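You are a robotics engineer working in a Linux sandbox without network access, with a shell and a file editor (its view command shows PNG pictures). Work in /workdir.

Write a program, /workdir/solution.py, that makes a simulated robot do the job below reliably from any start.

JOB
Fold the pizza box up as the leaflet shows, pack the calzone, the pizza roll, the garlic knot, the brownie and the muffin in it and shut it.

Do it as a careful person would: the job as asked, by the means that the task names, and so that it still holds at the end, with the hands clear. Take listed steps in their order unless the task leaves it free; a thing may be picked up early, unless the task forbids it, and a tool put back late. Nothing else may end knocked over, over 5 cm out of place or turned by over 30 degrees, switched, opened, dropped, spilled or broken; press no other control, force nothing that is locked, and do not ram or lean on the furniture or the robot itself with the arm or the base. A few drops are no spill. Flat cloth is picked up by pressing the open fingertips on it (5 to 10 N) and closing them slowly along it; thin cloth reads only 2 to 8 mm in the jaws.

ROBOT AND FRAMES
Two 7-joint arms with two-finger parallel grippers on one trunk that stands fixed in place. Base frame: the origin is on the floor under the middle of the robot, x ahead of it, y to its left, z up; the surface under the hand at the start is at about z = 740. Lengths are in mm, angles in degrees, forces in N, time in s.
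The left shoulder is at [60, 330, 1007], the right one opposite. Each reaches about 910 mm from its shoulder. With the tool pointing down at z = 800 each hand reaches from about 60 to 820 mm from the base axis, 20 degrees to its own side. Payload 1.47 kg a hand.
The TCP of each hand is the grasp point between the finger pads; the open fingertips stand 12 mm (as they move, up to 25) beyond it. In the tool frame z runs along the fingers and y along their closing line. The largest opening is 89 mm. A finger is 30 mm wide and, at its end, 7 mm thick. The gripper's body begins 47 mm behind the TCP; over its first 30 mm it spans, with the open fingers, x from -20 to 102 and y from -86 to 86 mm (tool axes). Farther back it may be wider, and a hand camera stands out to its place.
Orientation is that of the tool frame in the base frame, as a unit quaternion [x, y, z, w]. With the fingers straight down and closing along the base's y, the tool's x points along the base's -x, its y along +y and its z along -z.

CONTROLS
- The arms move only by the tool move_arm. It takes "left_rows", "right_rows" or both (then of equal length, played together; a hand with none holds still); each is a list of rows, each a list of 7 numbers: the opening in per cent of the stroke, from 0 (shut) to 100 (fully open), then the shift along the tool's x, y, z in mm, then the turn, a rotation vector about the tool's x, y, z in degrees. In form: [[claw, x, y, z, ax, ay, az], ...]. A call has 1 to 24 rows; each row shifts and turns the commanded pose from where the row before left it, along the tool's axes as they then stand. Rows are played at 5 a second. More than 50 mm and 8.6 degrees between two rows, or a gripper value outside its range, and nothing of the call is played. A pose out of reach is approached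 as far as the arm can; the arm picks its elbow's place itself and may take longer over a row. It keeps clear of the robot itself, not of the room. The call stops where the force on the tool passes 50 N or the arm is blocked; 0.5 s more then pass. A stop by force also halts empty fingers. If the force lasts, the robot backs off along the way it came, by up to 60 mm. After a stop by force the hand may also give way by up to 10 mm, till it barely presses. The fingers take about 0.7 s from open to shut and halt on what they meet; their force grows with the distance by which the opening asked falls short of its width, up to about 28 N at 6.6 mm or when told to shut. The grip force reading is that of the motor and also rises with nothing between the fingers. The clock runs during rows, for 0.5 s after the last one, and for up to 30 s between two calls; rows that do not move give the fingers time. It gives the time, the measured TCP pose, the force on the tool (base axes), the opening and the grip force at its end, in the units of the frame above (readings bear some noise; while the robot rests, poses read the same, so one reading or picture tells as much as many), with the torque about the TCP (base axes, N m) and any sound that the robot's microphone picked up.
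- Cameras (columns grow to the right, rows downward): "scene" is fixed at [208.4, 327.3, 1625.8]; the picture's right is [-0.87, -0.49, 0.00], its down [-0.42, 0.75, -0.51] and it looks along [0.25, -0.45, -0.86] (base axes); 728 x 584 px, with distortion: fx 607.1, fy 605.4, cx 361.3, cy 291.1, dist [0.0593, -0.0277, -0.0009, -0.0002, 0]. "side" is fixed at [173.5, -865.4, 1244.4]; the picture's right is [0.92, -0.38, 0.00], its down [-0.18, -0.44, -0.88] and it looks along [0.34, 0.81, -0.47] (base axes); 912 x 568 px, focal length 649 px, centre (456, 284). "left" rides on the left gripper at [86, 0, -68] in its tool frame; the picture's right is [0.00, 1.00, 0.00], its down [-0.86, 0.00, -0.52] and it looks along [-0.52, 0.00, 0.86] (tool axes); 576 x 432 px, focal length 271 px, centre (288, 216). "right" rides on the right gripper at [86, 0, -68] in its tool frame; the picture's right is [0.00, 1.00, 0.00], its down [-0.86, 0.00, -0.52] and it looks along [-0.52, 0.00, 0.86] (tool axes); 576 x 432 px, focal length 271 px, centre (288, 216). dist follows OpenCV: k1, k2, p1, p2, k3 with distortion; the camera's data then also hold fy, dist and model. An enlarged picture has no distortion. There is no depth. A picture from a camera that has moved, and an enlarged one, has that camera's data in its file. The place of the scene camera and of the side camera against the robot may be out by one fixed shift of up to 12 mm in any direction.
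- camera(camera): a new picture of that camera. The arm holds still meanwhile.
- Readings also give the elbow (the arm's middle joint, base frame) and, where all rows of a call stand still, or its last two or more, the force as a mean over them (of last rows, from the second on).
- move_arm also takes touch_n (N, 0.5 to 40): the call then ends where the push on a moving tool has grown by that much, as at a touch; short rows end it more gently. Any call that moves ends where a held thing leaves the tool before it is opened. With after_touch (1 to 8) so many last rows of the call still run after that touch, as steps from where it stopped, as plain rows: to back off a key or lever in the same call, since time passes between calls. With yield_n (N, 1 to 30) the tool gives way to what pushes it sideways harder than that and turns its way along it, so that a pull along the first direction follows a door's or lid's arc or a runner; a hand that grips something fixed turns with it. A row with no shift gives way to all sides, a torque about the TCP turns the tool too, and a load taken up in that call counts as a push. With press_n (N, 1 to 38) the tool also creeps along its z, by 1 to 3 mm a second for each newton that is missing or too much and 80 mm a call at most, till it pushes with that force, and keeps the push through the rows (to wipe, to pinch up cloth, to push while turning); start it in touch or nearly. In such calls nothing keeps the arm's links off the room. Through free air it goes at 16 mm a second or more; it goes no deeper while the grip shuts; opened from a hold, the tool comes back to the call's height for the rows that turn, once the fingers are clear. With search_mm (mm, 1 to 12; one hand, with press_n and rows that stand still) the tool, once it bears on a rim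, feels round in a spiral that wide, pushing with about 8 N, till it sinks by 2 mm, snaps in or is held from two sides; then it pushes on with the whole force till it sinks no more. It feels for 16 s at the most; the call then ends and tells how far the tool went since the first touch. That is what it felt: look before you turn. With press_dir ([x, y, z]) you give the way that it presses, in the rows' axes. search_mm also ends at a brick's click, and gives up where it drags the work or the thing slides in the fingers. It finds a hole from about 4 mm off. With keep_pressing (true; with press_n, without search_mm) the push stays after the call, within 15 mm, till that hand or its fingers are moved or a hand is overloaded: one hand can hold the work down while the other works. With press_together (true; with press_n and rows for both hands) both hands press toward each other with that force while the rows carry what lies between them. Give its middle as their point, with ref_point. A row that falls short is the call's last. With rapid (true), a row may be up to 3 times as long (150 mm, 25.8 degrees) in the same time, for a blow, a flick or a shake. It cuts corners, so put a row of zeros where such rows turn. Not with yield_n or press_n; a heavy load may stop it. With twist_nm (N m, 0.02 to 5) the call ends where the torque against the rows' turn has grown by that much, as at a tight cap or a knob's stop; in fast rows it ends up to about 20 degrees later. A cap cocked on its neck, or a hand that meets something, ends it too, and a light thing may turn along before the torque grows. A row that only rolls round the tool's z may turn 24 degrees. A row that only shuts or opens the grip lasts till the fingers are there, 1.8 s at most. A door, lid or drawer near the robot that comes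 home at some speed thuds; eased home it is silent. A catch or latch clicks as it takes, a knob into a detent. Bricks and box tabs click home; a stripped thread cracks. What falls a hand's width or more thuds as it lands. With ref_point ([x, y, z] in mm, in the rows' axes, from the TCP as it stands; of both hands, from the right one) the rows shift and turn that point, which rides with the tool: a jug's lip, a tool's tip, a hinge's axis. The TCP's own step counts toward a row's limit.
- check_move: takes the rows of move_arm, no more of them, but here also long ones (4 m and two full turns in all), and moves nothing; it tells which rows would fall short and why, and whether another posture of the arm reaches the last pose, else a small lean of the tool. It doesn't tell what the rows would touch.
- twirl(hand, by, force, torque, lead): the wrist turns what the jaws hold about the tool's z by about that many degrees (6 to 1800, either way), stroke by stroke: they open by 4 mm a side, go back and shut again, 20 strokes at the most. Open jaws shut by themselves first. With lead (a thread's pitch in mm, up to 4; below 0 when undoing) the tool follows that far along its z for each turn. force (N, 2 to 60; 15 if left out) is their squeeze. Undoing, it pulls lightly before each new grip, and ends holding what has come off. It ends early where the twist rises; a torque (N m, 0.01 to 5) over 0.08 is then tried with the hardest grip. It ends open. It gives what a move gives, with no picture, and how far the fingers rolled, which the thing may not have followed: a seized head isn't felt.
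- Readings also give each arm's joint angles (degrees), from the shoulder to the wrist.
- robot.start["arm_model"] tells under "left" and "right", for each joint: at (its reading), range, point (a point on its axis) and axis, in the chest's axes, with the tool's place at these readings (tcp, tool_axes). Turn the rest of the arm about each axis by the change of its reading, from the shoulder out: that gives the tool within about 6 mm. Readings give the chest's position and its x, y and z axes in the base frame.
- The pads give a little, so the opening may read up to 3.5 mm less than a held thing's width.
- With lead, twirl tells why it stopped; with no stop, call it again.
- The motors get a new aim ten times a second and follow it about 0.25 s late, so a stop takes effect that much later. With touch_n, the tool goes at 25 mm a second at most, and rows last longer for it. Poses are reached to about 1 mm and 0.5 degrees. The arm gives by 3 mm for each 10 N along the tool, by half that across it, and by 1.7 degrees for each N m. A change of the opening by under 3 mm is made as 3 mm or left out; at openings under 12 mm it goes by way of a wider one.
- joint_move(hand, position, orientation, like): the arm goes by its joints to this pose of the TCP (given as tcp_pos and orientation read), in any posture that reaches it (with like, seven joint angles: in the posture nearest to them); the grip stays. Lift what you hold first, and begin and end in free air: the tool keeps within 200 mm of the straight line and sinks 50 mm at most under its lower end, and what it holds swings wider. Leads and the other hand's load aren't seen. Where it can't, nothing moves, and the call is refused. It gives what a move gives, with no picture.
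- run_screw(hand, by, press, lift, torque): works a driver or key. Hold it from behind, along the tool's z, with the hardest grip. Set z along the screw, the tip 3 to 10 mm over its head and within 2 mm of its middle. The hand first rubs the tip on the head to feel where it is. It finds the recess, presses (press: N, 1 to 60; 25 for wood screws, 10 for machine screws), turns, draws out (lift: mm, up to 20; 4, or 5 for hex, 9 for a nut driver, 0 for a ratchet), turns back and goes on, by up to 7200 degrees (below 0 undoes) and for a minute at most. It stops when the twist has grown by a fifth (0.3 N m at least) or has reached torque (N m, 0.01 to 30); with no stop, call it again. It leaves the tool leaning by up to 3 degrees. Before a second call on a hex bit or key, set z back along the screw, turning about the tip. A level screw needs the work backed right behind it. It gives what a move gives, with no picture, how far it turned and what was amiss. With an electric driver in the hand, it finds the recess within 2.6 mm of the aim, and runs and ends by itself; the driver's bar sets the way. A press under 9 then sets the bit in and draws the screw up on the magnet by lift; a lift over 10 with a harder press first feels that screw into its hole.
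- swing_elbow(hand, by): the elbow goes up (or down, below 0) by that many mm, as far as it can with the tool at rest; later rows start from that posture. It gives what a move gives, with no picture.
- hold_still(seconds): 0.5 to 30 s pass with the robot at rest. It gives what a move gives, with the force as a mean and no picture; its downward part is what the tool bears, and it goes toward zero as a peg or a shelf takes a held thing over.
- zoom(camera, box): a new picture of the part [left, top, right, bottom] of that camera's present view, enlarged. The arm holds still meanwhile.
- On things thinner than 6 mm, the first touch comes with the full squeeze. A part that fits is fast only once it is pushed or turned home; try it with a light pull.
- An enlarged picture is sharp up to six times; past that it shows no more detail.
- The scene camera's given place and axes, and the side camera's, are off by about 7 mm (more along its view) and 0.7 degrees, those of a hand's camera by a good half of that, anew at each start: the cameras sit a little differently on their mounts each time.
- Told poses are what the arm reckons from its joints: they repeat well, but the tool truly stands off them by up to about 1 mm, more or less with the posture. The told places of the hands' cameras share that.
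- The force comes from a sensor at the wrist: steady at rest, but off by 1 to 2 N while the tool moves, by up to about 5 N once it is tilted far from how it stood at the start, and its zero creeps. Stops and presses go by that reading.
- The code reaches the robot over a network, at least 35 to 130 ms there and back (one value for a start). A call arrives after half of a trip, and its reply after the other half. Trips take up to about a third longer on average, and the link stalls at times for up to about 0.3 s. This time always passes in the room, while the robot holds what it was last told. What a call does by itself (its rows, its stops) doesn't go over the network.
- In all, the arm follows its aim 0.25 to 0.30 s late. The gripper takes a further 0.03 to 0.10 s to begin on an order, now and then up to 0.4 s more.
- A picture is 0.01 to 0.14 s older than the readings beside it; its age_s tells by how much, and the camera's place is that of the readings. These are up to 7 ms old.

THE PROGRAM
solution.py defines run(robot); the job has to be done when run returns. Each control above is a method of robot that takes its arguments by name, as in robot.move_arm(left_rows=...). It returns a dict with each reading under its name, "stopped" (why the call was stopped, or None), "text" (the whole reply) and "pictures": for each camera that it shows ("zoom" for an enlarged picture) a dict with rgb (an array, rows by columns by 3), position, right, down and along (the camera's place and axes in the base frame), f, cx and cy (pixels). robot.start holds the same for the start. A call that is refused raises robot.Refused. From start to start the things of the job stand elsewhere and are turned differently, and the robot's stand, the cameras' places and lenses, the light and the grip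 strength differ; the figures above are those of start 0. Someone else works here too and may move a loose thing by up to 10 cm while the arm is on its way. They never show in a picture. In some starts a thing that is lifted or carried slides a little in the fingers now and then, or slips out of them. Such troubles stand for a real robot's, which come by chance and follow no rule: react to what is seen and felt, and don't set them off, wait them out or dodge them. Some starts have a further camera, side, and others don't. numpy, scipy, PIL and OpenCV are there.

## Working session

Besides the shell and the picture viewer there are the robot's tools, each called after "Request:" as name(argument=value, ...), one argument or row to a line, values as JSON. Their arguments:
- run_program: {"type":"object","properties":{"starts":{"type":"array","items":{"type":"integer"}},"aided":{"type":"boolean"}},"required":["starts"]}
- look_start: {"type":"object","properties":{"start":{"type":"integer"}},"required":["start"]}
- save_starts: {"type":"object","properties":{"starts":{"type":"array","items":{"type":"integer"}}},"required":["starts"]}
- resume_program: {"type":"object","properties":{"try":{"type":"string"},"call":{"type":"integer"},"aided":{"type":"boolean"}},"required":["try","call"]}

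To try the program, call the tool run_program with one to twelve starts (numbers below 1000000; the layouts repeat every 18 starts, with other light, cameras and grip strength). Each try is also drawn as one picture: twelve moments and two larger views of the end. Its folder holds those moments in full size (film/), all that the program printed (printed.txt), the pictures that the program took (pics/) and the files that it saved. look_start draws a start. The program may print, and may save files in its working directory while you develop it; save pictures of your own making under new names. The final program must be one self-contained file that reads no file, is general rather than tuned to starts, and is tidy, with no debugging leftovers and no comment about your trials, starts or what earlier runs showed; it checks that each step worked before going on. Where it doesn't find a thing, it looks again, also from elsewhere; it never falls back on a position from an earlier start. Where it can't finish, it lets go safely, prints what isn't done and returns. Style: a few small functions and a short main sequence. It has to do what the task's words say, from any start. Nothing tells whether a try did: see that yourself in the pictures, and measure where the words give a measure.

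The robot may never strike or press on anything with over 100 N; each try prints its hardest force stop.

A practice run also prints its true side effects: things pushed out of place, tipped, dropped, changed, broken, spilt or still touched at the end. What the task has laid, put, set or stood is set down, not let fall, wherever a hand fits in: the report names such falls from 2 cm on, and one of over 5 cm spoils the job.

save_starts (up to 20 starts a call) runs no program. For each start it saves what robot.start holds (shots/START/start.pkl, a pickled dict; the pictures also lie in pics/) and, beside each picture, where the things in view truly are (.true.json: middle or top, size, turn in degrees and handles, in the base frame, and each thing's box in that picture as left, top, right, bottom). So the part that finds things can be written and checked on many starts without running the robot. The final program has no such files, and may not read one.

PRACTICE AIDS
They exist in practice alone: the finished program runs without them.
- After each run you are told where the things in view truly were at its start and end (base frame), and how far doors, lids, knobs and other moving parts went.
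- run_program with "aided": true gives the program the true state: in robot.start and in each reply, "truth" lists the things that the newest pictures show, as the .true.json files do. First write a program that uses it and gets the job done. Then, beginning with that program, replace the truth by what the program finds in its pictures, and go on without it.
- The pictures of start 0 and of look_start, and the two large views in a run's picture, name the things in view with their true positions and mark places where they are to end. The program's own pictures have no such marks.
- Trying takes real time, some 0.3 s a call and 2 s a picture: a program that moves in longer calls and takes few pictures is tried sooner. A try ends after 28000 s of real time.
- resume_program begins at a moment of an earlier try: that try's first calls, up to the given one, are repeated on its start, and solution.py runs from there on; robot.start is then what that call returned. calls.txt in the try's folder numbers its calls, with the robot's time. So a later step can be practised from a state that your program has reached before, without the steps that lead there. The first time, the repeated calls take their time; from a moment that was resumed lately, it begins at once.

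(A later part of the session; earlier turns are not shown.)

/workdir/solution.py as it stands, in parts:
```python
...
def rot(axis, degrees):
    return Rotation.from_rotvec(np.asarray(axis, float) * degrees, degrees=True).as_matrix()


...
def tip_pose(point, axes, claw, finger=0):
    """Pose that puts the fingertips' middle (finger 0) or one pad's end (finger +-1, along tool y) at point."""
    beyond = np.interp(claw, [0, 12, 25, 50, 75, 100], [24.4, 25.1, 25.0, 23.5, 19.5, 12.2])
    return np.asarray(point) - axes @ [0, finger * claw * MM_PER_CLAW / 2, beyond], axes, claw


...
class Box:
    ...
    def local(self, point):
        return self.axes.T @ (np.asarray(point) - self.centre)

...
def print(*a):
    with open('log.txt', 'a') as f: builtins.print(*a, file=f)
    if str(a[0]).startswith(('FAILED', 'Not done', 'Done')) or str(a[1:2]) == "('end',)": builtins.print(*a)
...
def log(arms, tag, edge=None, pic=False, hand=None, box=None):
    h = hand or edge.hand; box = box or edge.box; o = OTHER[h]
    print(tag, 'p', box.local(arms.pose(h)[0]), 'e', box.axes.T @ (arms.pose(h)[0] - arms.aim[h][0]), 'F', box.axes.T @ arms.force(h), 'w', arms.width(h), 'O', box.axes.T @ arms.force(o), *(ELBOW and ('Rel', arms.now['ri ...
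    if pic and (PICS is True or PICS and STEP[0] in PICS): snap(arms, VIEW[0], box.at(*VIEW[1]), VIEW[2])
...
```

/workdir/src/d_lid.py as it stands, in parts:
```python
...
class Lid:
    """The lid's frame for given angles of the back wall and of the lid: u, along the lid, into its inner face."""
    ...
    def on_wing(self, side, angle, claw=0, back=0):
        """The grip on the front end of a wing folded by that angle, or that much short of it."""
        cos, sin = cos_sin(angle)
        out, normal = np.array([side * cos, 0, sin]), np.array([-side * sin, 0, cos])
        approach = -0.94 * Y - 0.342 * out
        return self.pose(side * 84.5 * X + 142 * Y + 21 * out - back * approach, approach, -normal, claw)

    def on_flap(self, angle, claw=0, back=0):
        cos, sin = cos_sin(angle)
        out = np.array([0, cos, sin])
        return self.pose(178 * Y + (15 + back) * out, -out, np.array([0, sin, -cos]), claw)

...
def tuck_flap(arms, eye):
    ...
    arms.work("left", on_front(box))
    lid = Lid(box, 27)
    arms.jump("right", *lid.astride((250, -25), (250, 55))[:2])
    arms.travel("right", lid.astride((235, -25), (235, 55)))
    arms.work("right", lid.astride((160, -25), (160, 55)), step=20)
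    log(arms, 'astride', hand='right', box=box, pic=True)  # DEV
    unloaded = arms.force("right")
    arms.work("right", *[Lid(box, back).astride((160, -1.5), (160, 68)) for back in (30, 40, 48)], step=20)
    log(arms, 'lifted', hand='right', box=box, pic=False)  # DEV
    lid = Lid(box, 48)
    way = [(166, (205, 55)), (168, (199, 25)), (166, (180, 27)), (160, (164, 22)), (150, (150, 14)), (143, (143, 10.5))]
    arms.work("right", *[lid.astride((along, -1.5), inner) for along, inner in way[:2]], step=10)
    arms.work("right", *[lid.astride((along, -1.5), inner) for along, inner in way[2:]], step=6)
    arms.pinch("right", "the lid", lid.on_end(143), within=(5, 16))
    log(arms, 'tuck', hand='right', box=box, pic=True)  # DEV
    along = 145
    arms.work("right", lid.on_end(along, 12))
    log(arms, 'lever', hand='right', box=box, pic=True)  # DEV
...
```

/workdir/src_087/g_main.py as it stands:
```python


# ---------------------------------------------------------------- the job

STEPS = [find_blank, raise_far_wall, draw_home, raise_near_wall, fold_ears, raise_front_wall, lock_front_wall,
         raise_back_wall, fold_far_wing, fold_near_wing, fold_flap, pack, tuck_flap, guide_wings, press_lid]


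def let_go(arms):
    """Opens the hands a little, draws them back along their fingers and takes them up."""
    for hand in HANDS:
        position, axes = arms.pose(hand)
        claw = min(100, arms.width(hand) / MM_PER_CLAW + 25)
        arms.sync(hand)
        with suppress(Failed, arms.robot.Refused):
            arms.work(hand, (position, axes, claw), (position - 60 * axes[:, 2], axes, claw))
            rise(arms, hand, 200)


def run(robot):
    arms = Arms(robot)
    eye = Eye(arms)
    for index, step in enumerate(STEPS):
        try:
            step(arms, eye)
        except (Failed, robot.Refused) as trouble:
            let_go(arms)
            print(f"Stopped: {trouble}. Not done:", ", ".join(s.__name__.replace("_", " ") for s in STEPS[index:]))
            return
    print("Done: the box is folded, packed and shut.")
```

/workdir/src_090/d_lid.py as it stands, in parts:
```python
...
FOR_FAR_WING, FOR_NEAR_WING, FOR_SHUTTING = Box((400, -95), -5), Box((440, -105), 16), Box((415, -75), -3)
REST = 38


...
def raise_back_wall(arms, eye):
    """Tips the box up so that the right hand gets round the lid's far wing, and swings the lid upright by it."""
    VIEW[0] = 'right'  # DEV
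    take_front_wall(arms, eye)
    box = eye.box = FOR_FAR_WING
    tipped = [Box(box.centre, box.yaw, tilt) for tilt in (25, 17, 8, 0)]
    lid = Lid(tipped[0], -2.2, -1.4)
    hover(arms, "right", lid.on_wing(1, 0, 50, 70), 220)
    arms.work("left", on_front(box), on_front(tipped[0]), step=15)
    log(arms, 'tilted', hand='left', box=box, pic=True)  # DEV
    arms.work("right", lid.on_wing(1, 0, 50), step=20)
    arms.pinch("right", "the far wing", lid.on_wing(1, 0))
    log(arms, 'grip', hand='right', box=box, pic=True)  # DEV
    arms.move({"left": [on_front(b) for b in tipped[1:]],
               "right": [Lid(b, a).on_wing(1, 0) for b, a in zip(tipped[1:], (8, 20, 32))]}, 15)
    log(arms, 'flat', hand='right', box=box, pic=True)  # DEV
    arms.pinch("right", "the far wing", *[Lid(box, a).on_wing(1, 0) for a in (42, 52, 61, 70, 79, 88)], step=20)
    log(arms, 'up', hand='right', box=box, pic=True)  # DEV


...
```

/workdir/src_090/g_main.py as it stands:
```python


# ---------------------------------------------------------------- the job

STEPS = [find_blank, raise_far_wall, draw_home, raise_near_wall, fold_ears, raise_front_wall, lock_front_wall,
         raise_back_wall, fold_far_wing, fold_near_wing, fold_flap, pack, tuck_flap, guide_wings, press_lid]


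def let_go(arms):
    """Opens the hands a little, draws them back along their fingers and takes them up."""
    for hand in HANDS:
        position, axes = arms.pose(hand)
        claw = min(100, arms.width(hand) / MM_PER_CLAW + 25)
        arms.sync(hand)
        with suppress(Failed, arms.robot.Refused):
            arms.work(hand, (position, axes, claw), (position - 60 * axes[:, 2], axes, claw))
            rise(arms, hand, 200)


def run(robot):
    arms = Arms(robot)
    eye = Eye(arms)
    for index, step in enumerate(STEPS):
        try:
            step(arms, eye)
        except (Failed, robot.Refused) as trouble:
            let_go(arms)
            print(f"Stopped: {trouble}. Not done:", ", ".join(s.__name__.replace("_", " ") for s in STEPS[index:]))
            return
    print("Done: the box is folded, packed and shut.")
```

Request:
resume_program(
  try="090_start215",
  call=276,
  aided=true,
)

```text
start 215: the program ran to its end; ended at 584 s after 28 calls; force stops 0; side effects: pizza box lid is still touched; pizza box flap is still touched; picture: runs/100_start215/film.png
truly, at the start (base frame, mm): pizza box middle [379.0, -92.0, 741.0], turned -178.0 degrees; calzone middle [333.0, 203.0, 764.0], turned -88.0 degrees; pizza box inside top [379.0, -94.0, 743.0], turned -178.0 degrees; pizza roll middle [435.0, 209.0, 763.0], turned -88.0 degrees; garlic knot middle [536.0, 212.0, 763.0], turned -88.0 degrees; brownie middle [385.0, 136.0, 763.0], turned -88.0 degrees; muffin middle [487.0, 139.0, 766.0], turned -88.0 degrees; bread board middle [436.0, 173.0, 746.0], turned -88.0 degrees; pizza box front wall middle [374.0, 24.0, 741.0], turned to -0.0 degrees (shut 90.0, open 0.0); pizza box left side middle [490.0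, -87.0, 741.0], turned to 0.0 degrees (shut 90.0, open 0.0); pizza box wall top middle [373.0, 49.0, 741.0], turned to 0.0 degrees (shut 90.0, open 0.0); pizza box right side middle [269.0, -96.0, 741.0], turned to 0.0 degrees (shut 90.0, open 0.0); pizza box left front ear middle [485.0, 30.0, 741.0], turned to -0.0 degrees (shut 90.0, open 0.0); pizza box inner wall middle [372.0, 73.0, 741.0], turned to 0.0 degrees (shut 90.0, open 0.0); pizza box right front ear middle [264.0, 21.0, 741.0], turned to -0.0 degrees (shut 90.0, open 0.0); pizza box back wall middle [384.0, -208.0, 741.0], turned to -0.0 degrees (shut 90.0, open 0.0)
truly, at the end (base frame, mm): pizza box middle [415.0, -58.0, 741.0], turned 177.0 degrees; calzone middle [413.0, -77.0, 755.0], turned 177.0 degrees; pizza box inside top [415.0, -59.0, 743.0], turned 177.0 degrees; pizza roll middle [373.0, -118.0, 754.0], turned -106.0 degrees; garlic knot middle [452.0, -130.0, 754.0], turned -107.0 degrees; brownie middle [375.0, -43.0, 754.0], turned -90.0 degrees; muffin middle [455.0, -48.0, 757.0], turned -105.0 degrees; pizza box lid flap middle [414.0, -71.0, 904.0], turned to 172.0 degrees (shut 90.0, open 0.0); pizza box lid middle [412.0, -117.0, 849.0], turned to 67.6 degrees (shut 90.0, open 0.0); pizza box left lid wing middle [505.0, -109.0, 842.0], turned to 60.2 degrees (shut 90.0, open 0.0); pizza box right lid wing middle [320.0, -99.0, 842.0], turned to 59.8 degrees (shut 90.0, open 0.0); pizza box wall top middle [420.0, 33.0, 785.0], turned to 74.8 degrees (shut 90.0, open 0.0); pizza box inner wall middle [420.0, 29.0, 765.0], turned to 104.0 degrees (shut 90.0, open 0.0); pizza box left side middle [505.0, -63.0, 763.0], turned to 88.4 degrees (shut 90.0, open 0.0); pizza box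 right side middle [326.0, -53.0, 763.0], turned to 88.4 degrees (shut 90.0, open 0.0); pizza box front wall middle [420.0, 36.0, 763.0], turned to 89.6 degrees (shut 90.0, open 0.0)
truly, parts that move: pizza box front wall turns from 90 (shut) to 0 (open) degrees: -0 at the start, -0 to 90 on the way, 89.6 at the end; pizza box left side turns from 90 (shut) to 0 (open) degrees: 0 at the start, 0 to 88.6 on the way, 88.4 at the end; pizza box wall top turns from 90 (shut) to 0 (open) degrees: 0 at the start, 0 to 76.9 on the way, 74.8 at the end; pizza box right side turns from 90 (shut) to 0 (open) degrees: 0 at the start, 0 to 88.6 on the way, 88.4 at the end; pizza box left front ear turns from 90 (shut) to 0 (open) degrees: -0 at the start, -0 to 89.6 on the way, 89.6 at the end; pizza box inner wall turns from 90 (shut) to 0 (open) degrees: 0 at the start, 0 to 104 on the way, 104 at the end; pizza box right front ear turns from 90 (shut) to 0 (open) degrees: -0 at the start, -0 to 89.6 on the way, 89.5 at the end; pizza box back wall turns from 90 (shut) to 0 (open) degrees: -0 at the start, -0 to 56.3 on the way, 56.3 at the end
== tuck2 call 0 t 546.4
astride p [   1.2 -280.7  114.3] e [1.2 0.8 0.4] F [ 1.  -0.1 -0.3] w 80.4 O [-0.1 -0.8  0.1]
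     ([415.0, -75.0, 742.0], 177.0, 0) iw=104 fw=90 lf=66 wt=77 rfe=90 lfe=90 lid=13 llw=60 rlw=60
        bw~19 lid 13
lifted p [   0.9 -217.3  188.8] e [0.9 0.3 0.4] F [ 1.1 -0.4 -0.6] w 69.6 O [ 0.2 -0.3  0.3]
STOPPED stopped in row 10 (right hand): the held thing left the tool; the commanded pose is now the measured one
tuck p [   0.5 -232.3  160.3] e [ 0.5 -0.1  0.1] F [ 0.4 -3.8  3.9] w 6.9 O [-0.3  2.2  0.2]
     ([415.0, -73.0, 741.0], 177.0, 0) iw=104 fw=90 wt=77 lf=172 lfe=90 lid=31 llw=60 rlw=60 rs=88
        bw~23 lid 31
lever p [   0.3 -238.3  156.8] e [ 0.3 -1.4 -1.1] F [ 1.  -5.6  0.3] w 9.6 O [-0.2  4.1  0.6]
     ([416.0, -72.0, 741.0], 177.0, 0) iw=104 fw=90 wt=77 lf=167 rfe=90 lfe=90 lid=23 llw=60 rlw=60
        bw~29 lid 23
upright p [   0.9 -104.   214.6] e [ 0.9 -1.   1.4] F [ 0.8 -5.8  7.8] w 9.6 O [-0.   4.6  0.5]
     ([416.0, -71.0, 741.0], 177.0, 0) iw=104 fw=90 wt=77 lf=167 rfe=90 lfe=90 lid=25 llw=60 rlw=60
        bw~67 lid 25
upright p [   0.7 -104.9  215.2] e [ 0.7 -0.3  2.5] F [ 1.2 -5.8  8.4] w 11.1 O [-0.3  5.4  1.5]
     ([416.0, -71.0, 741.0], 177.0, 0) iw=104 fw=90 wt=77 lf=164 rfe=90 lfe=90 lid=24 llw=60 rlw=60
        bw~68 lid 24
upright p [   0.7 -106.9  215.3] e [ 0.7 -0.7  3.2] F [-0.3 -6.   8.6] w 12.9 O [0.3 4.6 0.8]
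     ([416.0, -71.0, 741.0], 177.0, 0) iw=104 fw=90 wt=77 lf=160 rfe=90 lfe=90 lid=24 llw=60 rlw=60
        bw~67 lid 24
   elbow [76.9, -530.1, 1227.0]
   elbow [139.1, -593.9, 1120.1] [-83.4, 71.7, 114.2, 139.8, -50.7, 72.1, 62.2]
hinge p [ -0.6  13.  176.7] e [-0.6  1.4  0.9] F [0.2 0.2 3.3] w 6.3 O [-0.2 -0.5  0.3]
     ([415.0, -58.0, 741.0], 177.0, 0) lf=172 lid=67 llw=60 rlw=60 wt=75 iw=104 ls=88 rs=88 fw=90
        bw~61 lid 67
    after ([415.0, -58.0, 741.0], 177.0, 0) lf=172 lid=68 llw=60 rlw=60 wt=75 iw=104 ls=88 rs=88 fw=90
        bw~61 lid 68
== show call 27 t 583.3
 end
== end call 28 t 583.3
```

```bash
cd /workdir; cp src_090/d_lid.py src/d_lid.py; python3 - <<'EOF'
s=open('src/d_lid.py').read()
s=s.replace('''    def on_flap(self''','''    def lifting(self, firmness=1):
        """The grip on the flat far wing, drawn out and tipped back so that the back wall bends and not the hinge."""
        position, axes, claw = self.on_wing(1, 0, back=4 * firmness)
        tips, turn = position + 24.4 * axes[:, 2], rot(self.axes[:, 0], LEVER * firmness)
        return tip_pose(tips, turn @ axes, claw)

    def on_flap(self''')
s=s.replace('REST = 38\n','REST, LEVER = 38, 7\n')
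s=s.replace('[Lid(b, a).on_wing(1, 0) for b, a in zip(tipped[1:], (8, 20, 32))]}, 15)','[Lid(b, a).lifting(a / 32) for b, a in zip(tipped[1:], (8, 20, 32))]}, 15)')
s=s.replace('*[Lid(box, a).on_wing(1, 0) for a in (42, 52, 61, 70, 79, 88)], step=20)','*[Lid(box, a).lifting() for a in (42, 52, 61, 70, 79, 88)], step=20)')
open('src/d_lid.py','w').write(s)
EOF
./mk.py raise2; python3 - <<'EOF'
import sys; sys.path.insert(0,'/workdir')
import solution as S, numpy as np
L=S.Lid(S.FOR_FAR_WING,88); b=S.FOR_FAR_WING
for p in (L.on_wing(1,0), L.lifting()): print(b.local(p[0]), b.axes.T@p[1][:,2]*100)
print(np.linalg.det(L.axes))
EOF
```

```text
[ 113.8 -101.3  209.3] [-34.2   3.3 -93.9]
[ 115.2 -104.2  212.8] [-34.2  14.7 -92.8]
-1.0000000000000007
```

Request:
resume_program(
  try="090_start215",
  call=145,
  aided=true,
)

```text
start 215: the program ran to its end; ended at 303 s after 19 calls; force stops 0; side effects: pizza box front is still touched; pizza box inner is still touched; picture: runs/101_start215/film.png
truly, at the start (base frame, mm): pizza box middle [379.0, -92.0, 741.0], turned -178.0 degrees; calzone middle [333.0, 203.0, 764.0], turned -88.0 degrees; pizza box inside top [379.0, -94.0, 743.0], turned -178.0 degrees; pizza roll middle [435.0, 209.0, 763.0], turned -88.0 degrees; garlic knot middle [536.0, 212.0, 763.0], turned -88.0 degrees; brownie middle [385.0, 136.0, 763.0], turned -88.0 degrees; muffin middle [487.0, 139.0, 766.0], turned -88.0 degrees; bread board middle [436.0, 173.0, 746.0], turned -88.0 degrees; pizza box front wall middle [374.0, 24.0, 741.0], turned to -0.0 degrees (shut 90.0, open 0.0); pizza box left side middle [490.0, -87.0, 741.0], turned to 0.0 degrees (shut 90.0, open 0.0); pizza box wall top middle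 [373.0, 49.0, 741.0], turned to 0.0 degrees (shut 90.0, open 0.0); pizza box right side middle [269.0, -96.0, 741.0], turned to 0.0 degrees (shut 90.0, open 0.0); pizza box left front ear middle [485.0, 30.0, 741.0], turned to -0.0 degrees (shut 90.0, open 0.0); pizza box inner wall middle [372.0, 73.0, 741.0], turned to 0.0 degrees (shut 90.0, open 0.0); pizza box right front ear middle [264.0, 21.0, 741.0], turned to -0.0 degrees (shut 90.0, open 0.0); pizza box back wall middle [384.0, -208.0, 741.0], turned to -0.0 degrees (shut 90.0, open 0.0)
truly, at the end (base frame, mm): pizza box middle [401.0, -95.0, 742.0], turned 175.0 degrees; calzone middle [333.0, 203.0, 764.0], turned -88.0 degrees; pizza box inside top [401.0, -96.0, 743.0], turned 175.0 degrees; pizza roll middle [435.0, 209.0, 763.0], turned -88.0 degrees; garlic knot middle [536.0, 212.0, 763.0], turned -88.0 degrees; brownie middle [385.0, 136.0, 763.0], turned -88.0 degrees; muffin middle [487.0, 139.0, 766.0], turned -88.0 degrees; pizza box inner wall middle [409.0, -7.0, 765.0], turned to 101.4 degrees (shut 90.0, open 0.0); pizza box front wall middle [409.0, -1.0, 764.0], turned to 89.8 degrees (shut 90.0, open 0.0); pizza box wall top middle [409.0, -4.0, 786.0], turned to 79.1 degrees (shut 90.0, open 0.0); pizza box right front ear middle [347.0, 1.0, 764.0], turned to 89.6 degrees (shut 90.0, open 0.0); pizza box left front ear middle [471.0, -10.0, 764.0], turned to 89.6 degrees (shut 90.0, open 0.0); pizza box right side middle [312.0, -87.0, 763.0], turned to 88.6 degrees (shut 90.0, open 0.0); pizza box left side middle [490.0, -103.0, 764.0], turned to 88.6 degrees (shut 90.0, open 0.0); pizza box lid flap middle [376.0, -376.0, 888.0], turned to 0.0 degrees (shut 90.0, open 0.0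); pizza box left lid wing middle [477.0, -295.0, 834.0], turned to 60.0 degrees (shut 90.0, open 0.0)
truly, parts that move: pizza box front wall turns from 90 (shut) to 0 (open) degrees: -0 at the start, -0 to 90.6 on the way, 89.8 at the end; pizza box left side turns from 90 (shut) to 0 (open) degrees: 0 at the start, 0 to 88.7 on the way, 88.6 at the end; pizza box wall top turns from 90 (shut) to 0 (open) degrees: 0 at the start, 0 to 80.8 on the way, 79.1 at the end; pizza box right side turns from 90 (shut) to 0 (open) degrees: 0 at the start, 0 to 88.7 on the way, 88.6 at the end; pizza box left front ear turns from 90 (shut) to 0 (open) degrees: -0 at the start, -0 to 90 on the way, 89.6 at the end; pizza box inner wall turns from 90 (shut) to 0 (open) degrees: 0 at the start, 0 to 101.4 on the way, 101.4 at the end; pizza box right front ear turns from 90 (shut) to 0 (open) degrees: -0 at the start, -0 to 89.6 on the way, 89.6 at the end; pizza box back wall turns from 90 (shut) to 0 (open) degrees: -0 at the start, -0 to 0.1 on the way, 0.1 at the end
== raise2 call 0 t 269.2
tilted p [ -0.1 105.1  31.4] e [-0.1  0.  -1. ] F [ 0.4 -0.7 -0.2] w 9.3 O [ 1.2  0.8 -0.7]
     ([401.0, -85.0, 780.0], 175.0, 24) iw=100 fw=90 wt=80 lfe=90 rs=89 ls=89
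grip p [ 114.7 -269.4  159. ] e [ 0.9 -0.6  0.7] F [ 1.   0.9 -0.8] w 2.7 O [ 0.6 -0.6 -0.5]
     ([401.0, -85.0, 781.0], 175.0, 24) iw=100 fw=90 wt=80 lfe=90 rs=89 ls=89
        bw~49 lid -1
flat p [ 116.  -276.3  110.7] e [ 0.8 -1.5 -0.5] F [ 1.4 -1.4 -1. ] w 3.9 O [-0.1  2.7  3.3]
     ([402.0, -94.0, 746.0], 175.0, 2) iw=100 fw=91 wt=80 lfe=90 rs=89 ls=89 lid=4
        bw~28 lid 4
up p [ 116.5 -105.8  212.7] e [ 1.2 -1.6 -0.1] F [ 1.2 -2.5 -1. ] w 4.8 O [-0.8  3.4  2.7]
     ([402.0, -93.0, 743.0], 175.0, 1) iw=101 fw=90 wt=79 lfe=90 llw=2 rs=89 ls=89 lid=11
        bw~78 lid 11
rolled p [ 78.  -73.9 210.8] e [ 1.1 -1.   0.5] F [ 1.2 -1.5 -0.3] w 3.3 O [-0.9  2.   0.5]
     ([401.0, -94.0, 742.0], 175.0, 0) iw=101 fw=90 wt=79 lfe=90 llw=104 lid=11 rs=89 ls=89
        bw~78 lid 11
back p [  99.5 -242.8  150.3] e [ 0.4 -0.6  0.8] F [ 1.  -0.4  0.3] w 2.7 O [-0.   0.5  0.2]
     ([401.0, -95.0, 742.0], 175.0, 0) iw=101 fw=90 wt=79 lfe=90 llw=60 rs=89 ls=89 lid=5
        bw~34 lid 5
free p [ 113.5 -286.9  215.4] e [0.6 0.3 0.4] F [ 0.9  0.5 -1. ] w 21.9 O [ 0.3 -0.3  0. ]
     ([401.0, -95.0, 742.0], 175.0, 0) iw=101 fw=90 wt=79 lfe=90 rs=89 ls=89 llw=60 rbe=83
 end
== end call 19 t 303.1
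```

```bash
cd /workdir; sed -i 's/            rise(arms, hand, 200)/            rise(arms, hand, 300)/' src/g_main.py; python3 - <<'EOF'
s=open('src/d_lid.py').read()
s=s.replace("    log(arms, 'lifted', hand='right', box=box, pic=False)  # DEV\n","")
open('src/d_lid.py','w').write(s)
EOF
./mk.py .. --pics=raise_back_wall,tuck_flap; tail -3 solution.py | cut -c1-200
```

```text
STEPS=['find_blank', 'raise_far_wall', 'draw_home', 'raise_near_wall', 'fold_ears', 'raise_front_wall', 'lock_front_wall', 'raise_back_wall', 'fold_far_wing', 'fold_near_wing', 'fold_flap', 'pack', 't
STATES=None
PICS=['raise_back_wall', 'tuck_flap']
```

Request:
run_program(
  starts=[215,33,193,212,216,217],
  aided=true,
)

```text
start 215: the program ran to its end; ended at 635 s after 332 calls; force stops 0; side effects: none; picture: runs/102_start215/film.png
truly, at the start (base frame, mm): pizza box middle [379.0, -92.0, 741.0], turned -178.0 degrees; calzone middle [333.0, 203.0, 764.0], turned -88.0 degrees; pizza box inside top [379.0, -94.0, 743.0], turned -178.0 degrees; pizza roll middle [435.0, 209.0, 763.0], turned -88.0 degrees; garlic knot middle [536.0, 212.0, 763.0], turned -88.0 degrees; brownie middle [385.0, 136.0, 763.0], turned -88.0 degrees; muffin middle [487.0, 139.0, 766.0], turned -88.0 degrees; bread board middle [436.0, 173.0, 746.0], turned -88.0 degrees; pizza box front wall middle [374.0, 24.0, 741.0], turned to -0.0 degrees (shut 90.0, open 0.0); pizza box left side middle [490.0, -87.0, 741.0], turned to 0.0 degrees (shut 90.0, open 0.0); pizza box wall top middle [373.0, 49.0, 741.0], turned to 0.0 degrees (shut 90.0, open 0.0); pizza box right side middle [269.0, -96.0, 741.0], turned to 0.0 degrees (shut 90.0, open 0.0); pizza box left front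 ear middle [485.0, 30.0, 741.0], turned to -0.0 degrees (shut 90.0, open 0.0); pizza box inner wall middle [372.0, 73.0, 741.0], turned to 0.0 degrees (shut 90.0, open 0.0); pizza box right front ear middle [264.0, 21.0, 741.0], turned to -0.0 degrees (shut 90.0, open 0.0); pizza box back wall middle [384.0, -208.0, 741.0], turned to -0.0 degrees (shut 90.0, open 0.0)
truly, at the end (base frame, mm): pizza box middle [405.0, -76.0, 741.0], turned 175.0 degrees; calzone middle [405.0, -73.0, 755.0], turned 176.0 degrees; pizza box inside top [405.0, -78.0, 743.0], turned 175.0 degrees; pizza roll middle [362.0, -124.0, 754.0], turned -108.0 degrees; garlic knot middle [440.0, -130.0, 754.0], turned -111.0 degrees; brownie middle [450.0, -35.0, 754.0], turned -96.0 degrees; muffin middle [371.0, -26.0, 757.0], turned -108.0 degrees; pizza box wall top middle [414.0, 14.0, 785.0], turned to 74.4 degrees (shut 90.0, open 0.0); pizza box lid middle [405.0, -81.0, 781.0], turned to 91.8 degrees (shut 90.0, open 0.0); pizza box left back ear middle [461.0, -173.0, 763.0], turned to 89.9 degrees (shut 90.0, open 0.0); pizza box left lid wing middle [490.0, -87.0, 764.0], turned to 87.4 degrees (shut 90.0, open 0.0); pizza box left side middle [494.0, -85.0, 763.0], turned to 89.2 degrees (shut 90.0, open 0.0); pizza box inner wall middle [414.0, 11.0, 765.0], turned to 104.3 degrees (shut 90.0, open 0.0); pizza box lid flap middle [413.0, 3.0, 761.0], turned to 103.3 degrees (shut 90.0, open 0.0); pizza box front wall middle [414.0, 18.0, 763.0], turned to 89.6 degrees (shut 90.0, open 0.0); pizza box right lid wing middle [320.0, -70.0, 764.0], turned to 87.4 degrees (shut 90.0, open 0.0)
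truly, parts that move: pizza box front wall turns from 90 (shut) to 0 (open) degrees: -0 at the start, -0.3 to 90.7 on the way, 89.6 at the end; pizza box left side turns from 90 (shut) to 0 (open) degrees: 0 at the start, 0 to 136 on the way, 89.2 at the end; pizza box wall top turns from 90 (shut) to 0 (open) degrees: 0 at the start, 0 to 81 on the way, 74.4 at the end; pizza box right side turns from 90 (shut) to 0 (open) degrees: 0 at the start, 0 to 135.8 on the way, 88.3 at the end; pizza box left front ear turns from 90 (shut) to 0 (open) degrees: -0 at the start, -3.2 to 157.7 on the way, 89.6 at the end; pizza box inner wall turns from 90 (shut) to 0 (open) degrees: 0 at the start, -4.8 to 129.2 on the way, 104.3 at the end; pizza box right front ear turns from 90 (shut) to 0 (open) degrees: -0 at the start, -1.9 to 158.6 on the way, 89.6 at the end; pizza box back wall turns from 90 (shut) to 0 (open) degrees: -0 at the start, -0.3 to 90.6 on the way, 90.4 at the end
== end call 332 t 634.5

start 33: the program ran to its end; ended at 614 s after 332 calls; force stops 0; side effects: none; picture: runs/102_start33/film.png
truly, at the start (base frame, mm): pizza box middle [364.0, -138.0, 741.0], turned 165.0 degrees; calzone middle [302.0, 192.0, 764.0], turned -85.0 degrees; pizza box inside top [363.0, -140.0, 743.0], turned 165.0 degrees; pizza roll middle [403.0, 204.0, 763.0], turned -85.0 degrees; garlic knot middle [505.0, 212.0, 763.0], turned -85.0 degrees; brownie middle [359.0, 128.0, 763.0], turned -85.0 degrees; muffin middle [460.0, 136.0, 766.0], turned -85.0 degrees; pizza box left front ear middle [501.0, -52.0, 741.0], turned to -0.0 degrees (shut 90.0, open 0.0); pizza box front wall middle [393.0, -26.0, 741.0], turned to -0.0 degrees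 (shut 90.0, open 0.0); pizza box wall top middle [400.0, -2.0, 741.0], turned to -0.0 degrees (shut 90.0, open 0.0); pizza box left side middle [471.0, -166.0, 741.0], turned to 0.0 degrees (shut 90.0, open 0.0); pizza box inner wall middle [406.0, 22.0, 741.0], turned to 0.0 degrees (shut 90.0, open 0.0); bread board middle [406.0, 168.0, 746.0], turned -85.0 degrees; pizza box right front ear middle [287.0, 4.0, 741.0], turned to 0.0 degrees (shut 90.0, open 0.0); pizza box right side middle [257.0, -110.0, 741.0], turned to 0.0 degrees (shut 90.0, open 0.0); pizza box left back ear middle [441.0, -277.0, 741.0], turned to 0.0 degrees (shut 90.0, open 0.0)
truly, at the end (base frame, mm): pizza box middle [413.0, -74.0, 741.0], turned 175.0 degrees; calzone middle [411.0, -72.0, 755.0], turned 174.0 degrees; pizza box inside top [412.0, -76.0, 743.0], turned 175.0 degrees; pizza roll middle [367.0, -121.0, 754.0], turned -107.0 degrees; garlic knot middle [446.0, -125.0, 754.0], turned -107.0 degrees; brownie middle [376.0, -24.0, 754.0], turned -95.0 degrees; muffin middle [454.0, -29.0, 757.0], turned -106.0 degrees; pizza box wall top middle [421.0, 17.0, 785.0], turned to 76.4 degrees (shut 90.0, open 0.0); pizza box lid middle [412.0, -79.0, 781.0], turned to 91.7 degrees (shut 90.0, open 0.0); pizza box left back ear middle [469.0, -170.0, 763.0], turned to 90.0 degrees (shut 90.0, open 0.0); pizza box left lid wing middle [497.0, -84.0, 764.0], turned to 87.4 degrees (shut 90.0, open 0.0); pizza box left side middle [501.0, -82.0, 763.0], turned to 89.2 degrees (shut 90.0, open 0.0); pizza box inner wall middle [420.0, 13.0, 765.0], turned to 102.4 degrees (shut 90.0, open 0.0); pizza box lid flap middle [420.0, 5.0, 761.0], turned to 103.3 degrees (shut 90.0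, open 0.0); pizza box front wall middle [421.0, 20.0, 763.0], turned to 89.5 degrees (shut 90.0, open 0.0); pizza box leaflet middle [718.0, -228.0, 873.0], turned -87.0 degrees
truly, parts that move: pizza box left front ear turns from 90 (shut) to 0 (open) degrees: -0 at the start, -2.2 to 159.5 on the way, 89.6 at the end; pizza box front wall turns from 90 (shut) to 0 (open) degrees: -0 at the start, -0.3 to 90.7 on the way, 89.5 at the end; pizza box wall top turns from 90 (shut) to 0 (open) degrees: -0 at the start, -0 to 82.5 on the way, 76.4 at the end; pizza box left side turns from 90 (shut) to 0 (open) degrees: 0 at the start, 0 to 135.5 on the way, 89.2 at the end; pizza box inner wall turns from 90 (shut) to 0 (open) degrees: 0 at the start, -4.3 to 127.9 on the way, 102.4 at the end; pizza box right front ear turns from 90 (shut) to 0 (open) degrees: 0 at the start, -4 to 158.7 on the way, 89.6 at the end; pizza box right side turns from 90 (shut) to 0 (open) degrees: 0 at the start, 0 to 137.3 on the way, 88.4 at the end; pizza box left back ear turns from 90 (shut) to 0 (open) degrees: 0 at the start, -2.2 to 157 on the way, 90 at the end
== end call 332 t 613.5

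start 193: the program ran to its end; ended at 642 s after 335 calls; force stops 0; side effects: none; picture: runs/102_start193/film.png
truly, at the start (base frame, mm): pizza box middle [430.0, -129.0, 741.0], turned -161.0 degrees; calzone middle [334.0, 202.0, 764.0], turned -93.0 degrees; pizza box inside top [431.0, -131.0, 743.0], turned -161.0 degrees; pizza roll middle [436.0, 199.0, 763.0], turned -93.0 degrees; garlic knot middle [538.0, 193.0, 763.0], turned -93.0 degrees; brownie middle [381.0, 130.0, 763.0], turned -93.0 degrees; muffin middle [483.0, 124.0, 766.0], turned -93.0 degrees; bread board middle [434.0, 163.0, 746.0], turned -93.0 degrees; pizza box back wall middle [467.0, -239.0, 741.0], turned to -0.0 degrees (shut 90.0, open 0.0); pizza box left side middle [535.0, -94.0, 741.0], turned to 0.0 degrees (shut 90.0, open 0.0); pizza box right side middle [325.0, -164.0, 741.0], turned to 0.0 degrees (shut 90.0, open 0.0); pizza box front wall middle [393.0, -19.0, 741.0], turned to -0.0 degrees (shut 90.0, open 0.0); pizza box left back ear middle [571.0, -203.0, 741.0], turned to 0.0 degrees (shut 90.0, open 0.0); pizza box right back ear middle [362.0, -273.0, 741.0], turned to 0.0 degrees (shut 90.0, open 0.0); pizza box wall top middle [385.0, 4.0, 741.0], turned to 0.0 degrees (shut 90.0, open 0.0); dishtowel middle [677.0, 156.0, 768.0], its own corners [[634.0, 176.0, 741.0], [664.0, 237.0, 766.0], [632.0, 220.0, 768.0], [717.0, 38.0, 754.0]], 16% lying open
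truly, at the end (base frame, mm): pizza box middle [409.0, -74.0, 741.0], turned 174.0 degrees; calzone middle [409.0, -72.0, 755.0], turned 174.0 degrees; pizza box inside top [408.0, -76.0, 743.0], turned 174.0 degrees; pizza roll middle [362.0, -123.0, 754.0], turned -114.0 degrees; garlic knot middle [441.0, -132.0, 754.0], turned -111.0 degrees; brownie middle [371.0, -26.0, 754.0], turned -96.0 degrees; muffin middle [451.0, -30.0, 757.0], turned -114.0 degrees; pizza box wall top middle [418.0, 16.0, 785.0], turned to 75.5 degrees (shut 90.0, open 0.0); pizza box lid middle [408.0, -79.0, 781.0], turned to 91.7 degrees (shut 90.0, open 0.0); pizza box left back ear middle [463.0, -171.0, 763.0], turned to 89.9 degrees (shut 90.0, open 0.0); pizza box left lid wing middle [493.0, -86.0, 764.0], turned to 87.4 degrees (shut 90.0, open 0.0); pizza box left side middle [497.0, -84.0, 763.0], turned to 89.2 degrees (shut 90.0, open 0.0); pizza box inner wall middle [418.0, 12.0, 765.0], turned to 103.3 degrees (shut 90.0, open 0.0); pizza box lid flap middle [417.0, 5.0, 761.0], turned to 103.3 degrees (shut 90.0, open 0.0); pizza box front wall middle [419.0, 19.0, 763.0], turned to 89.5 degrees (shut 90.0, open 0.0); pizza box right front ear middle [357.0, 23.0, 763.0], turned to 89.6 degrees (shut 90.0, open 0.0)
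truly, parts that move: pizza box back wall turns from 90 (shut) to 0 (open) degrees: -0 at the start, -0.2 to 90.6 on the way, 90.4 at the end; pizza box left side turns from 90 (shut) to 0 (open) degrees: 0 at the start, 0 to 134.9 on the way, 89.2 at the end; pizza box right side turns from 90 (shut) to 0 (open) degrees: 0 at the start, 0 to 136.5 on the way, 88.4 at the end; pizza box front wall turns from 90 (shut) to 0 (open) degrees: -0 at the start, -0.3 to 90.7 on the way, 89.5 at the end; pizza box left back ear turns from 90 (shut) to 0 (open) degrees: 0 at the start, -1.3 to 159.9 on the way, 89.9 at the end; pizza box right back ear turns from 90 (shut) to 0 (open) degrees: 0 at the start, -3 to 158.6 on the way, 89.8 at the end; pizza box wall top turns from 90 (shut) to 0 (open) degrees: 0 at the start, 0 to 81 on the way, 75.5 at the end; pizza box right lid wing turns from 90 (shut) to 0 (open) degrees: 0 at the start, -0.1 to 119.8 on the way, 86.2 at the end
== end call 335 t 641.7

start 212: the program ran to its end; ended at 626 s after 334 calls; force stops 0; side effects: none; picture: runs/102_start212/film.png
truly, at the start (base frame, mm): pizza box middle [438.0, -112.0, 741.0], turned 158.0 degrees; calzone middle [317.0, 218.0, 764.0], turned -94.0 degrees; pizza box inside top [437.0, -114.0, 743.0], turned 158.0 degrees; pizza roll middle [419.0, 215.0, 763.0], turned -94.0 degrees; garlic knot middle [520.0, 209.0, 763.0], turned -94.0 degrees; brownie middle [363.0, 147.0, 763.0], turned -94.0 degrees; muffin middle [465.0, 140.0, 766.0], turned -94.0 degrees; pizza box right side middle [336.0, -71.0, 741.0], turned to 0.0 degrees (shut 90.0, open 0.0); bread board middle [416.0, 179.0, 746.0], turned -94.0 degrees; pizza box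 right back ear middle [292.0, -177.0, 741.0], turned to 0.0 degrees (shut 90.0, open 0.0); pizza box back wall middle [394.0, -219.0, 741.0], turned to -0.0 degrees (shut 90.0, open 0.0); pizza box right front ear middle [380.0, 39.0, 741.0], turned to -0.0 degrees (shut 90.0, open 0.0); pizza box front wall middle [482.0, -5.0, 741.0], turned to -0.0 degrees (shut 90.0, open 0.0); pizza box wall top middle [491.0, 18.0, 741.0], turned to 0.0 degrees (shut 90.0, open 0.0); pizza box left side middle [541.0, -154.0, 741.0], turned to 0.0 degrees (shut 90.0, open 0.0); pizza box inner wall middle [500.0, 41.0, 741.0], turned to 0.0 degrees (shut 90.0, open 0.0)
truly, at the end (base frame, mm): pizza box middle [409.0, -67.0, 741.0], turned 174.0 degrees; calzone middle [409.0, -67.0, 755.0], turned 174.0 degrees; pizza box inside top [409.0, -69.0, 743.0], turned 174.0 degrees; pizza roll middle [362.0, -114.0, 754.0], turned -116.0 degrees; garlic knot middle [441.0, -121.0, 754.0], turned -110.0 degrees; brownie middle [374.0, -18.0, 754.0], turned -97.0 degrees; muffin middle [452.0, -26.0, 757.0], turned -115.0 degrees; pizza box wall top middle [420.0, 23.0, 785.0], turned to 75.1 degrees (shut 90.0, open 0.0); pizza box lid middle [409.0, -72.0, 781.0], turned to 91.9 degrees (shut 90.0, open 0.0); pizza box left back ear middle [464.0, -164.0, 763.0], turned to 89.9 degrees (shut 90.0, open 0.0); pizza box left lid wing middle [494.0, -79.0, 764.0], turned to 87.5 degrees (shut 90.0, open 0.0); pizza box inner wall middle [419.0, 20.0, 765.0], turned to 103.6 degrees (shut 90.0, open 0.0); pizza box left side middle [498.0, -77.0, 763.0], turned to 89.9 degrees (shut 90.0, open 0.0); pizza box lid flap middle [418.0, 12.0, 760.0], turned to 103.3 degrees (shut 90.0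, open 0.0); pizza box front wall middle [420.0, 27.0, 763.0], turned to 89.6 degrees (shut 90.0, open 0.0); pizza box leaflet middle [718.0, -219.0, 873.0], turned -92.0 degrees
truly, parts that move: pizza box right side turns from 90 (shut) to 0 (open) degrees: 0 at the start, 0 to 137.3 on the way, 91.6 at the end; pizza box right back ear turns from 90 (shut) to 0 (open) degrees: 0 at the start, -4.2 to 155.8 on the way, 89.3 at the end; pizza box back wall turns from 90 (shut) to 0 (open) degrees: -0 at the start, -0.1 to 84.1 on the way, 84.1 at the end; pizza box right front ear turns from 90 (shut) to 0 (open) degrees: -0 at the start, -4.1 to 159.8 on the way, 89.6 at the end; pizza box front wall turns from 90 (shut) to 0 (open) degrees: -0 at the start, -0.3 to 90.6 on the way, 89.6 at the end; pizza box wall top turns from 90 (shut) to 0 (open) degrees: 0 at the start, 0 to 81.3 on the way, 75.1 at the end; pizza box left side turns from 90 (shut) to 0 (open) degrees: 0 at the start, 0 to 136.3 on the way, 89.9 at the end; pizza box inner wall turns from 90 (shut) to 0 (open) degrees: 0 at the start, -5.3 to 124.2 on the way, 103.6 at the end
== end call 334 t 626.3

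start 216: the program ran to its end; ended at 635 s after 327 calls; force stops 0; side effects: none; picture: runs/102_start216/film.png
truly, at the start (base frame, mm): pizza box middle [493.0, -127.0, 741.0], turned 166.0 degrees; calzone middle [305.0, 168.0, 764.0], turned -72.0 degrees; pizza box inside top [493.0, -129.0, 743.0], turned 166.0 degrees; pizza roll middle [401.0, 203.0, 763.0], turned -72.0 degrees; garlic knot middle [498.0, 234.0, 763.0], turned -72.0 degrees; brownie middle [375.0, 119.0, 763.0], turned -72.0 degrees; muffin middle [472.0, 150.0, 766.0], turned -72.0 degrees; bread board middle [413.0, 169.0, 746.0], turned -72.0 degrees; pizza box right side middle [386.0, -100.0, 741.0], turned to 0.0 degrees (shut 90.0, open 0.0); pizza box right back ear middle [358.0, -212.0, 741.0], turned to 0.0 degrees (shut 90.0, open 0.0); pizza box right front ear middle [415.0, 14.0, 741.0], turned to -0.0 degrees (shut 90.0, open 0.0); pizza box back wall middle [465.0, -239.0, 741.0], turned to -0.0 degrees (shut 90.0, open 0.0); pizza box front wall middle [521.0, -15.0, 741.0], turned to -0.0 degrees (shut 90.0, open 0.0); pizza box wall top middle [527.0, 10.0, 741.0], turned to 0.0 degrees (shut 90.0, open 0.0); pizza box inner wall middle [533.0, 33.0, 741.0], turned to 0.0 degrees (shut 90.0, open 0.0); pizza box right lid wing middle [340.0, -325.0, 741.0], turned to 0.0 degrees (shut 90.0, open 0.0)
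truly, at the end (base frame, mm): pizza box middle [405.0, -75.0, 741.0], turned 174.0 degrees; calzone middle [404.0, -73.0, 755.0], turned 174.0 degrees; pizza box inside top [405.0, -77.0, 743.0], turned 174.0 degrees; pizza roll middle [359.0, -124.0, 754.0], turned -91.0 degrees; garlic knot middle [437.0, -127.0, 754.0], turned -92.0 degrees; brownie middle [365.0, -27.0, 754.0], turned -95.0 degrees; muffin middle [445.0, -30.0, 757.0], turned -93.0 degrees; pizza box wall top middle [414.0, 15.0, 785.0], turned to 74.3 degrees (shut 90.0, open 0.0); pizza box lid middle [405.0, -80.0, 782.0], turned to 91.1 degrees (shut 90.0, open 0.0); pizza box left back ear middle [461.0, -172.0, 763.0], turned to 89.9 degrees (shut 90.0, open 0.0); pizza box left lid wing middle [490.0, -86.0, 765.0], turned to 87.4 degrees (shut 90.0, open 0.0); pizza box left side middle [494.0, -84.0, 763.0], turned to 89.1 degrees (shut 90.0, open 0.0); pizza box inner wall middle [414.0, 11.0, 765.0], turned to 104.4 degrees (shut 90.0, open 0.0); pizza box lid flap middle [413.0, 4.0, 763.0], turned to 103.4 degrees (shut 90.0, open 0.0); pizza box front wall middle [414.0, 18.0, 763.0], turned to 89.6 degrees (shut 90.0, open 0.0); pizza box right lid wing middle [320.0, -69.0, 765.0], turned to 87.4 degrees (shut 90.0, open 0.0)
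truly, parts that move: pizza box right side turns from 90 (shut) to 0 (open) degrees: 0 at the start, 0 to 136.8 on the way, 88.4 at the end; pizza box right back ear turns from 90 (shut) to 0 (open) degrees: 0 at the start, -3.4 to 157.8 on the way, 90 at the end; pizza box right front ear turns from 90 (shut) to 0 (open) degrees: -0 at the start, -3.3 to 157.4 on the way, 89.6 at the end; pizza box back wall turns from 90 (shut) to 0 (open) degrees: -0 at the start, -0.4 to 90.6 on the way, 90.4 at the end; pizza box front wall turns from 90 (shut) to 0 (open) degrees: -0 at the start, -0.3 to 90.7 on the way, 89.6 at the end; pizza box wall top turns from 90 (shut) to 0 (open) degrees: 0 at the start, 0 to 80.7 on the way, 74.3 at the end; pizza box inner wall turns from 90 (shut) to 0 (open) degrees: 0 at the start, -4 to 129.5 on the way, 104.4 at the end; pizza box right lid wing turns from 90 (shut) to 0 (open) degrees: 0 at the start, -0.5 to 120.1 on the way, 87.4 at the end
== end call 327 t 634.8

start 217: the program ran to its end; ended at 615 s after 326 calls; force stops 0; side effects: none; picture: runs/102_start217/film.png
truly, at the start (base frame, mm): pizza box middle [458.0, -161.0, 741.0], turned 176.0 degrees; calzone middle [328.0, 196.0, 764.0], turned -84.0 degrees; pizza box inside top [458.0, -162.0, 743.0], turned 176.0 degrees; pizza roll middle [429.0, 211.0, 763.0], turned -84.0 degrees; garlic knot middle [530.0, 222.0, 763.0], turned -84.0 degrees; brownie middle [386.0, 134.0, 763.0], turned -84.0 degrees; muffin middle [487.0, 145.0, 766.0], turned -84.0 degrees; pizza box right front ear middle [355.0, -36.0, 741.0], turned to -0.0 degrees (shut 90.0, open 0.0); pizza box right side middle [347.0, -154.0, 741.0], turned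 to 0.0 degrees (shut 90.0, open 0.0); pizza box front wall middle [465.0, -45.0, 741.0], turned to -0.0 degrees (shut 90.0, open 0.0); pizza box wall top middle [467.0, -20.0, 741.0], turned to 0.0 degrees (shut 90.0, open 0.0); bread board middle [433.0, 175.0, 746.0], turned -84.0 degrees; pizza box inner wall middle [468.0, 4.0, 741.0], turned to 0.0 degrees (shut 90.0, open 0.0); pizza box right back ear middle [340.0, -268.0, 741.0], turned to 0.0 degrees (shut 90.0, open 0.0); pizza box left front ear middle [576.0, -50.0, 741.0], turned to -0.0 degrees (shut 90.0, open 0.0); pizza box back wall middle [450.0, -276.0, 741.0], turned to -0.0 degrees (shut 90.0, open 0.0)
truly, at the end (base frame, mm): pizza box middle [408.0, -77.0, 741.0], turned 174.0 degrees; calzone middle [408.0, -75.0, 755.0], turned 175.0 degrees; pizza box inside top [408.0, -79.0, 743.0], turned 174.0 degrees; pizza roll middle [362.0, -124.0, 754.0], turned -104.0 degrees; garlic knot middle [440.0, -128.0, 754.0], turned -108.0 degrees; brownie middle [369.0, -30.0, 754.0], turned -96.0 degrees; muffin middle [449.0, -34.0, 757.0], turned -105.0 degrees; pizza box wall top middle [417.0, 14.0, 785.0], turned to 74.4 degrees (shut 90.0, open 0.0); pizza box lid middle [407.0, -82.0, 782.0], turned to 90.8 degrees (shut 90.0, open 0.0); pizza box left back ear middle [463.0, -174.0, 763.0], turned to 89.9 degrees (shut 90.0, open 0.0); pizza box left lid wing middle [492.0, -88.0, 766.0], turned to 87.4 degrees (shut 90.0, open 0.0); pizza box left side middle [497.0, -86.0, 763.0], turned to 89.1 degrees (shut 90.0, open 0.0); pizza box inner wall middle [417.0, 10.0, 765.0], turned to 104.3 degrees (shut 90.0, open 0.0); pizza box lid flap middle [416.0, 2.0, 764.0], turned to 103.4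 degrees (shut 90.0, open 0.0); pizza box front wall middle [417.0, 17.0, 763.0], turned to 89.6 degrees (shut 90.0, open 0.0); pizza box right lid wing middle [323.0, -70.0, 766.0], turned to 87.4 degrees (shut 90.0, open 0.0)
truly, parts that move: pizza box right front ear turns from 90 (shut) to 0 (open) degrees: -0 at the start, -4 to 158.2 on the way, 89.6 at the end; pizza box right side turns from 90 (shut) to 0 (open) degrees: 0 at the start, 0 to 137.3 on the way, 88.3 at the end; pizza box front wall turns from 90 (shut) to 0 (open) degrees: -0 at the start, -0.3 to 90.7 on the way, 89.6 at the end; pizza box wall top turns from 90 (shut) to 0 (open) degrees: 0 at the start, 0 to 80.6 on the way, 74.4 at the end; pizza box inner wall turns from 90 (shut) to 0 (open) degrees: 0 at the start, -4.7 to 128.4 on the way, 104.3 at the end; pizza box right back ear turns from 90 (shut) to 0 (open) degrees: 0 at the start, -4.2 to 155.1 on the way, 89.7 at the end; pizza box left front ear turns from 90 (shut) to 0 (open) degrees: -0 at the start, -3.2 to 159.6 on the way, 89.6 at the end; pizza box back wall turns from 90 (shut) to 0 (open) degrees: -0 at the start, -0.3 to 90.3 on the way, 90.3 at the end
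== end call 326 t 614.8
```

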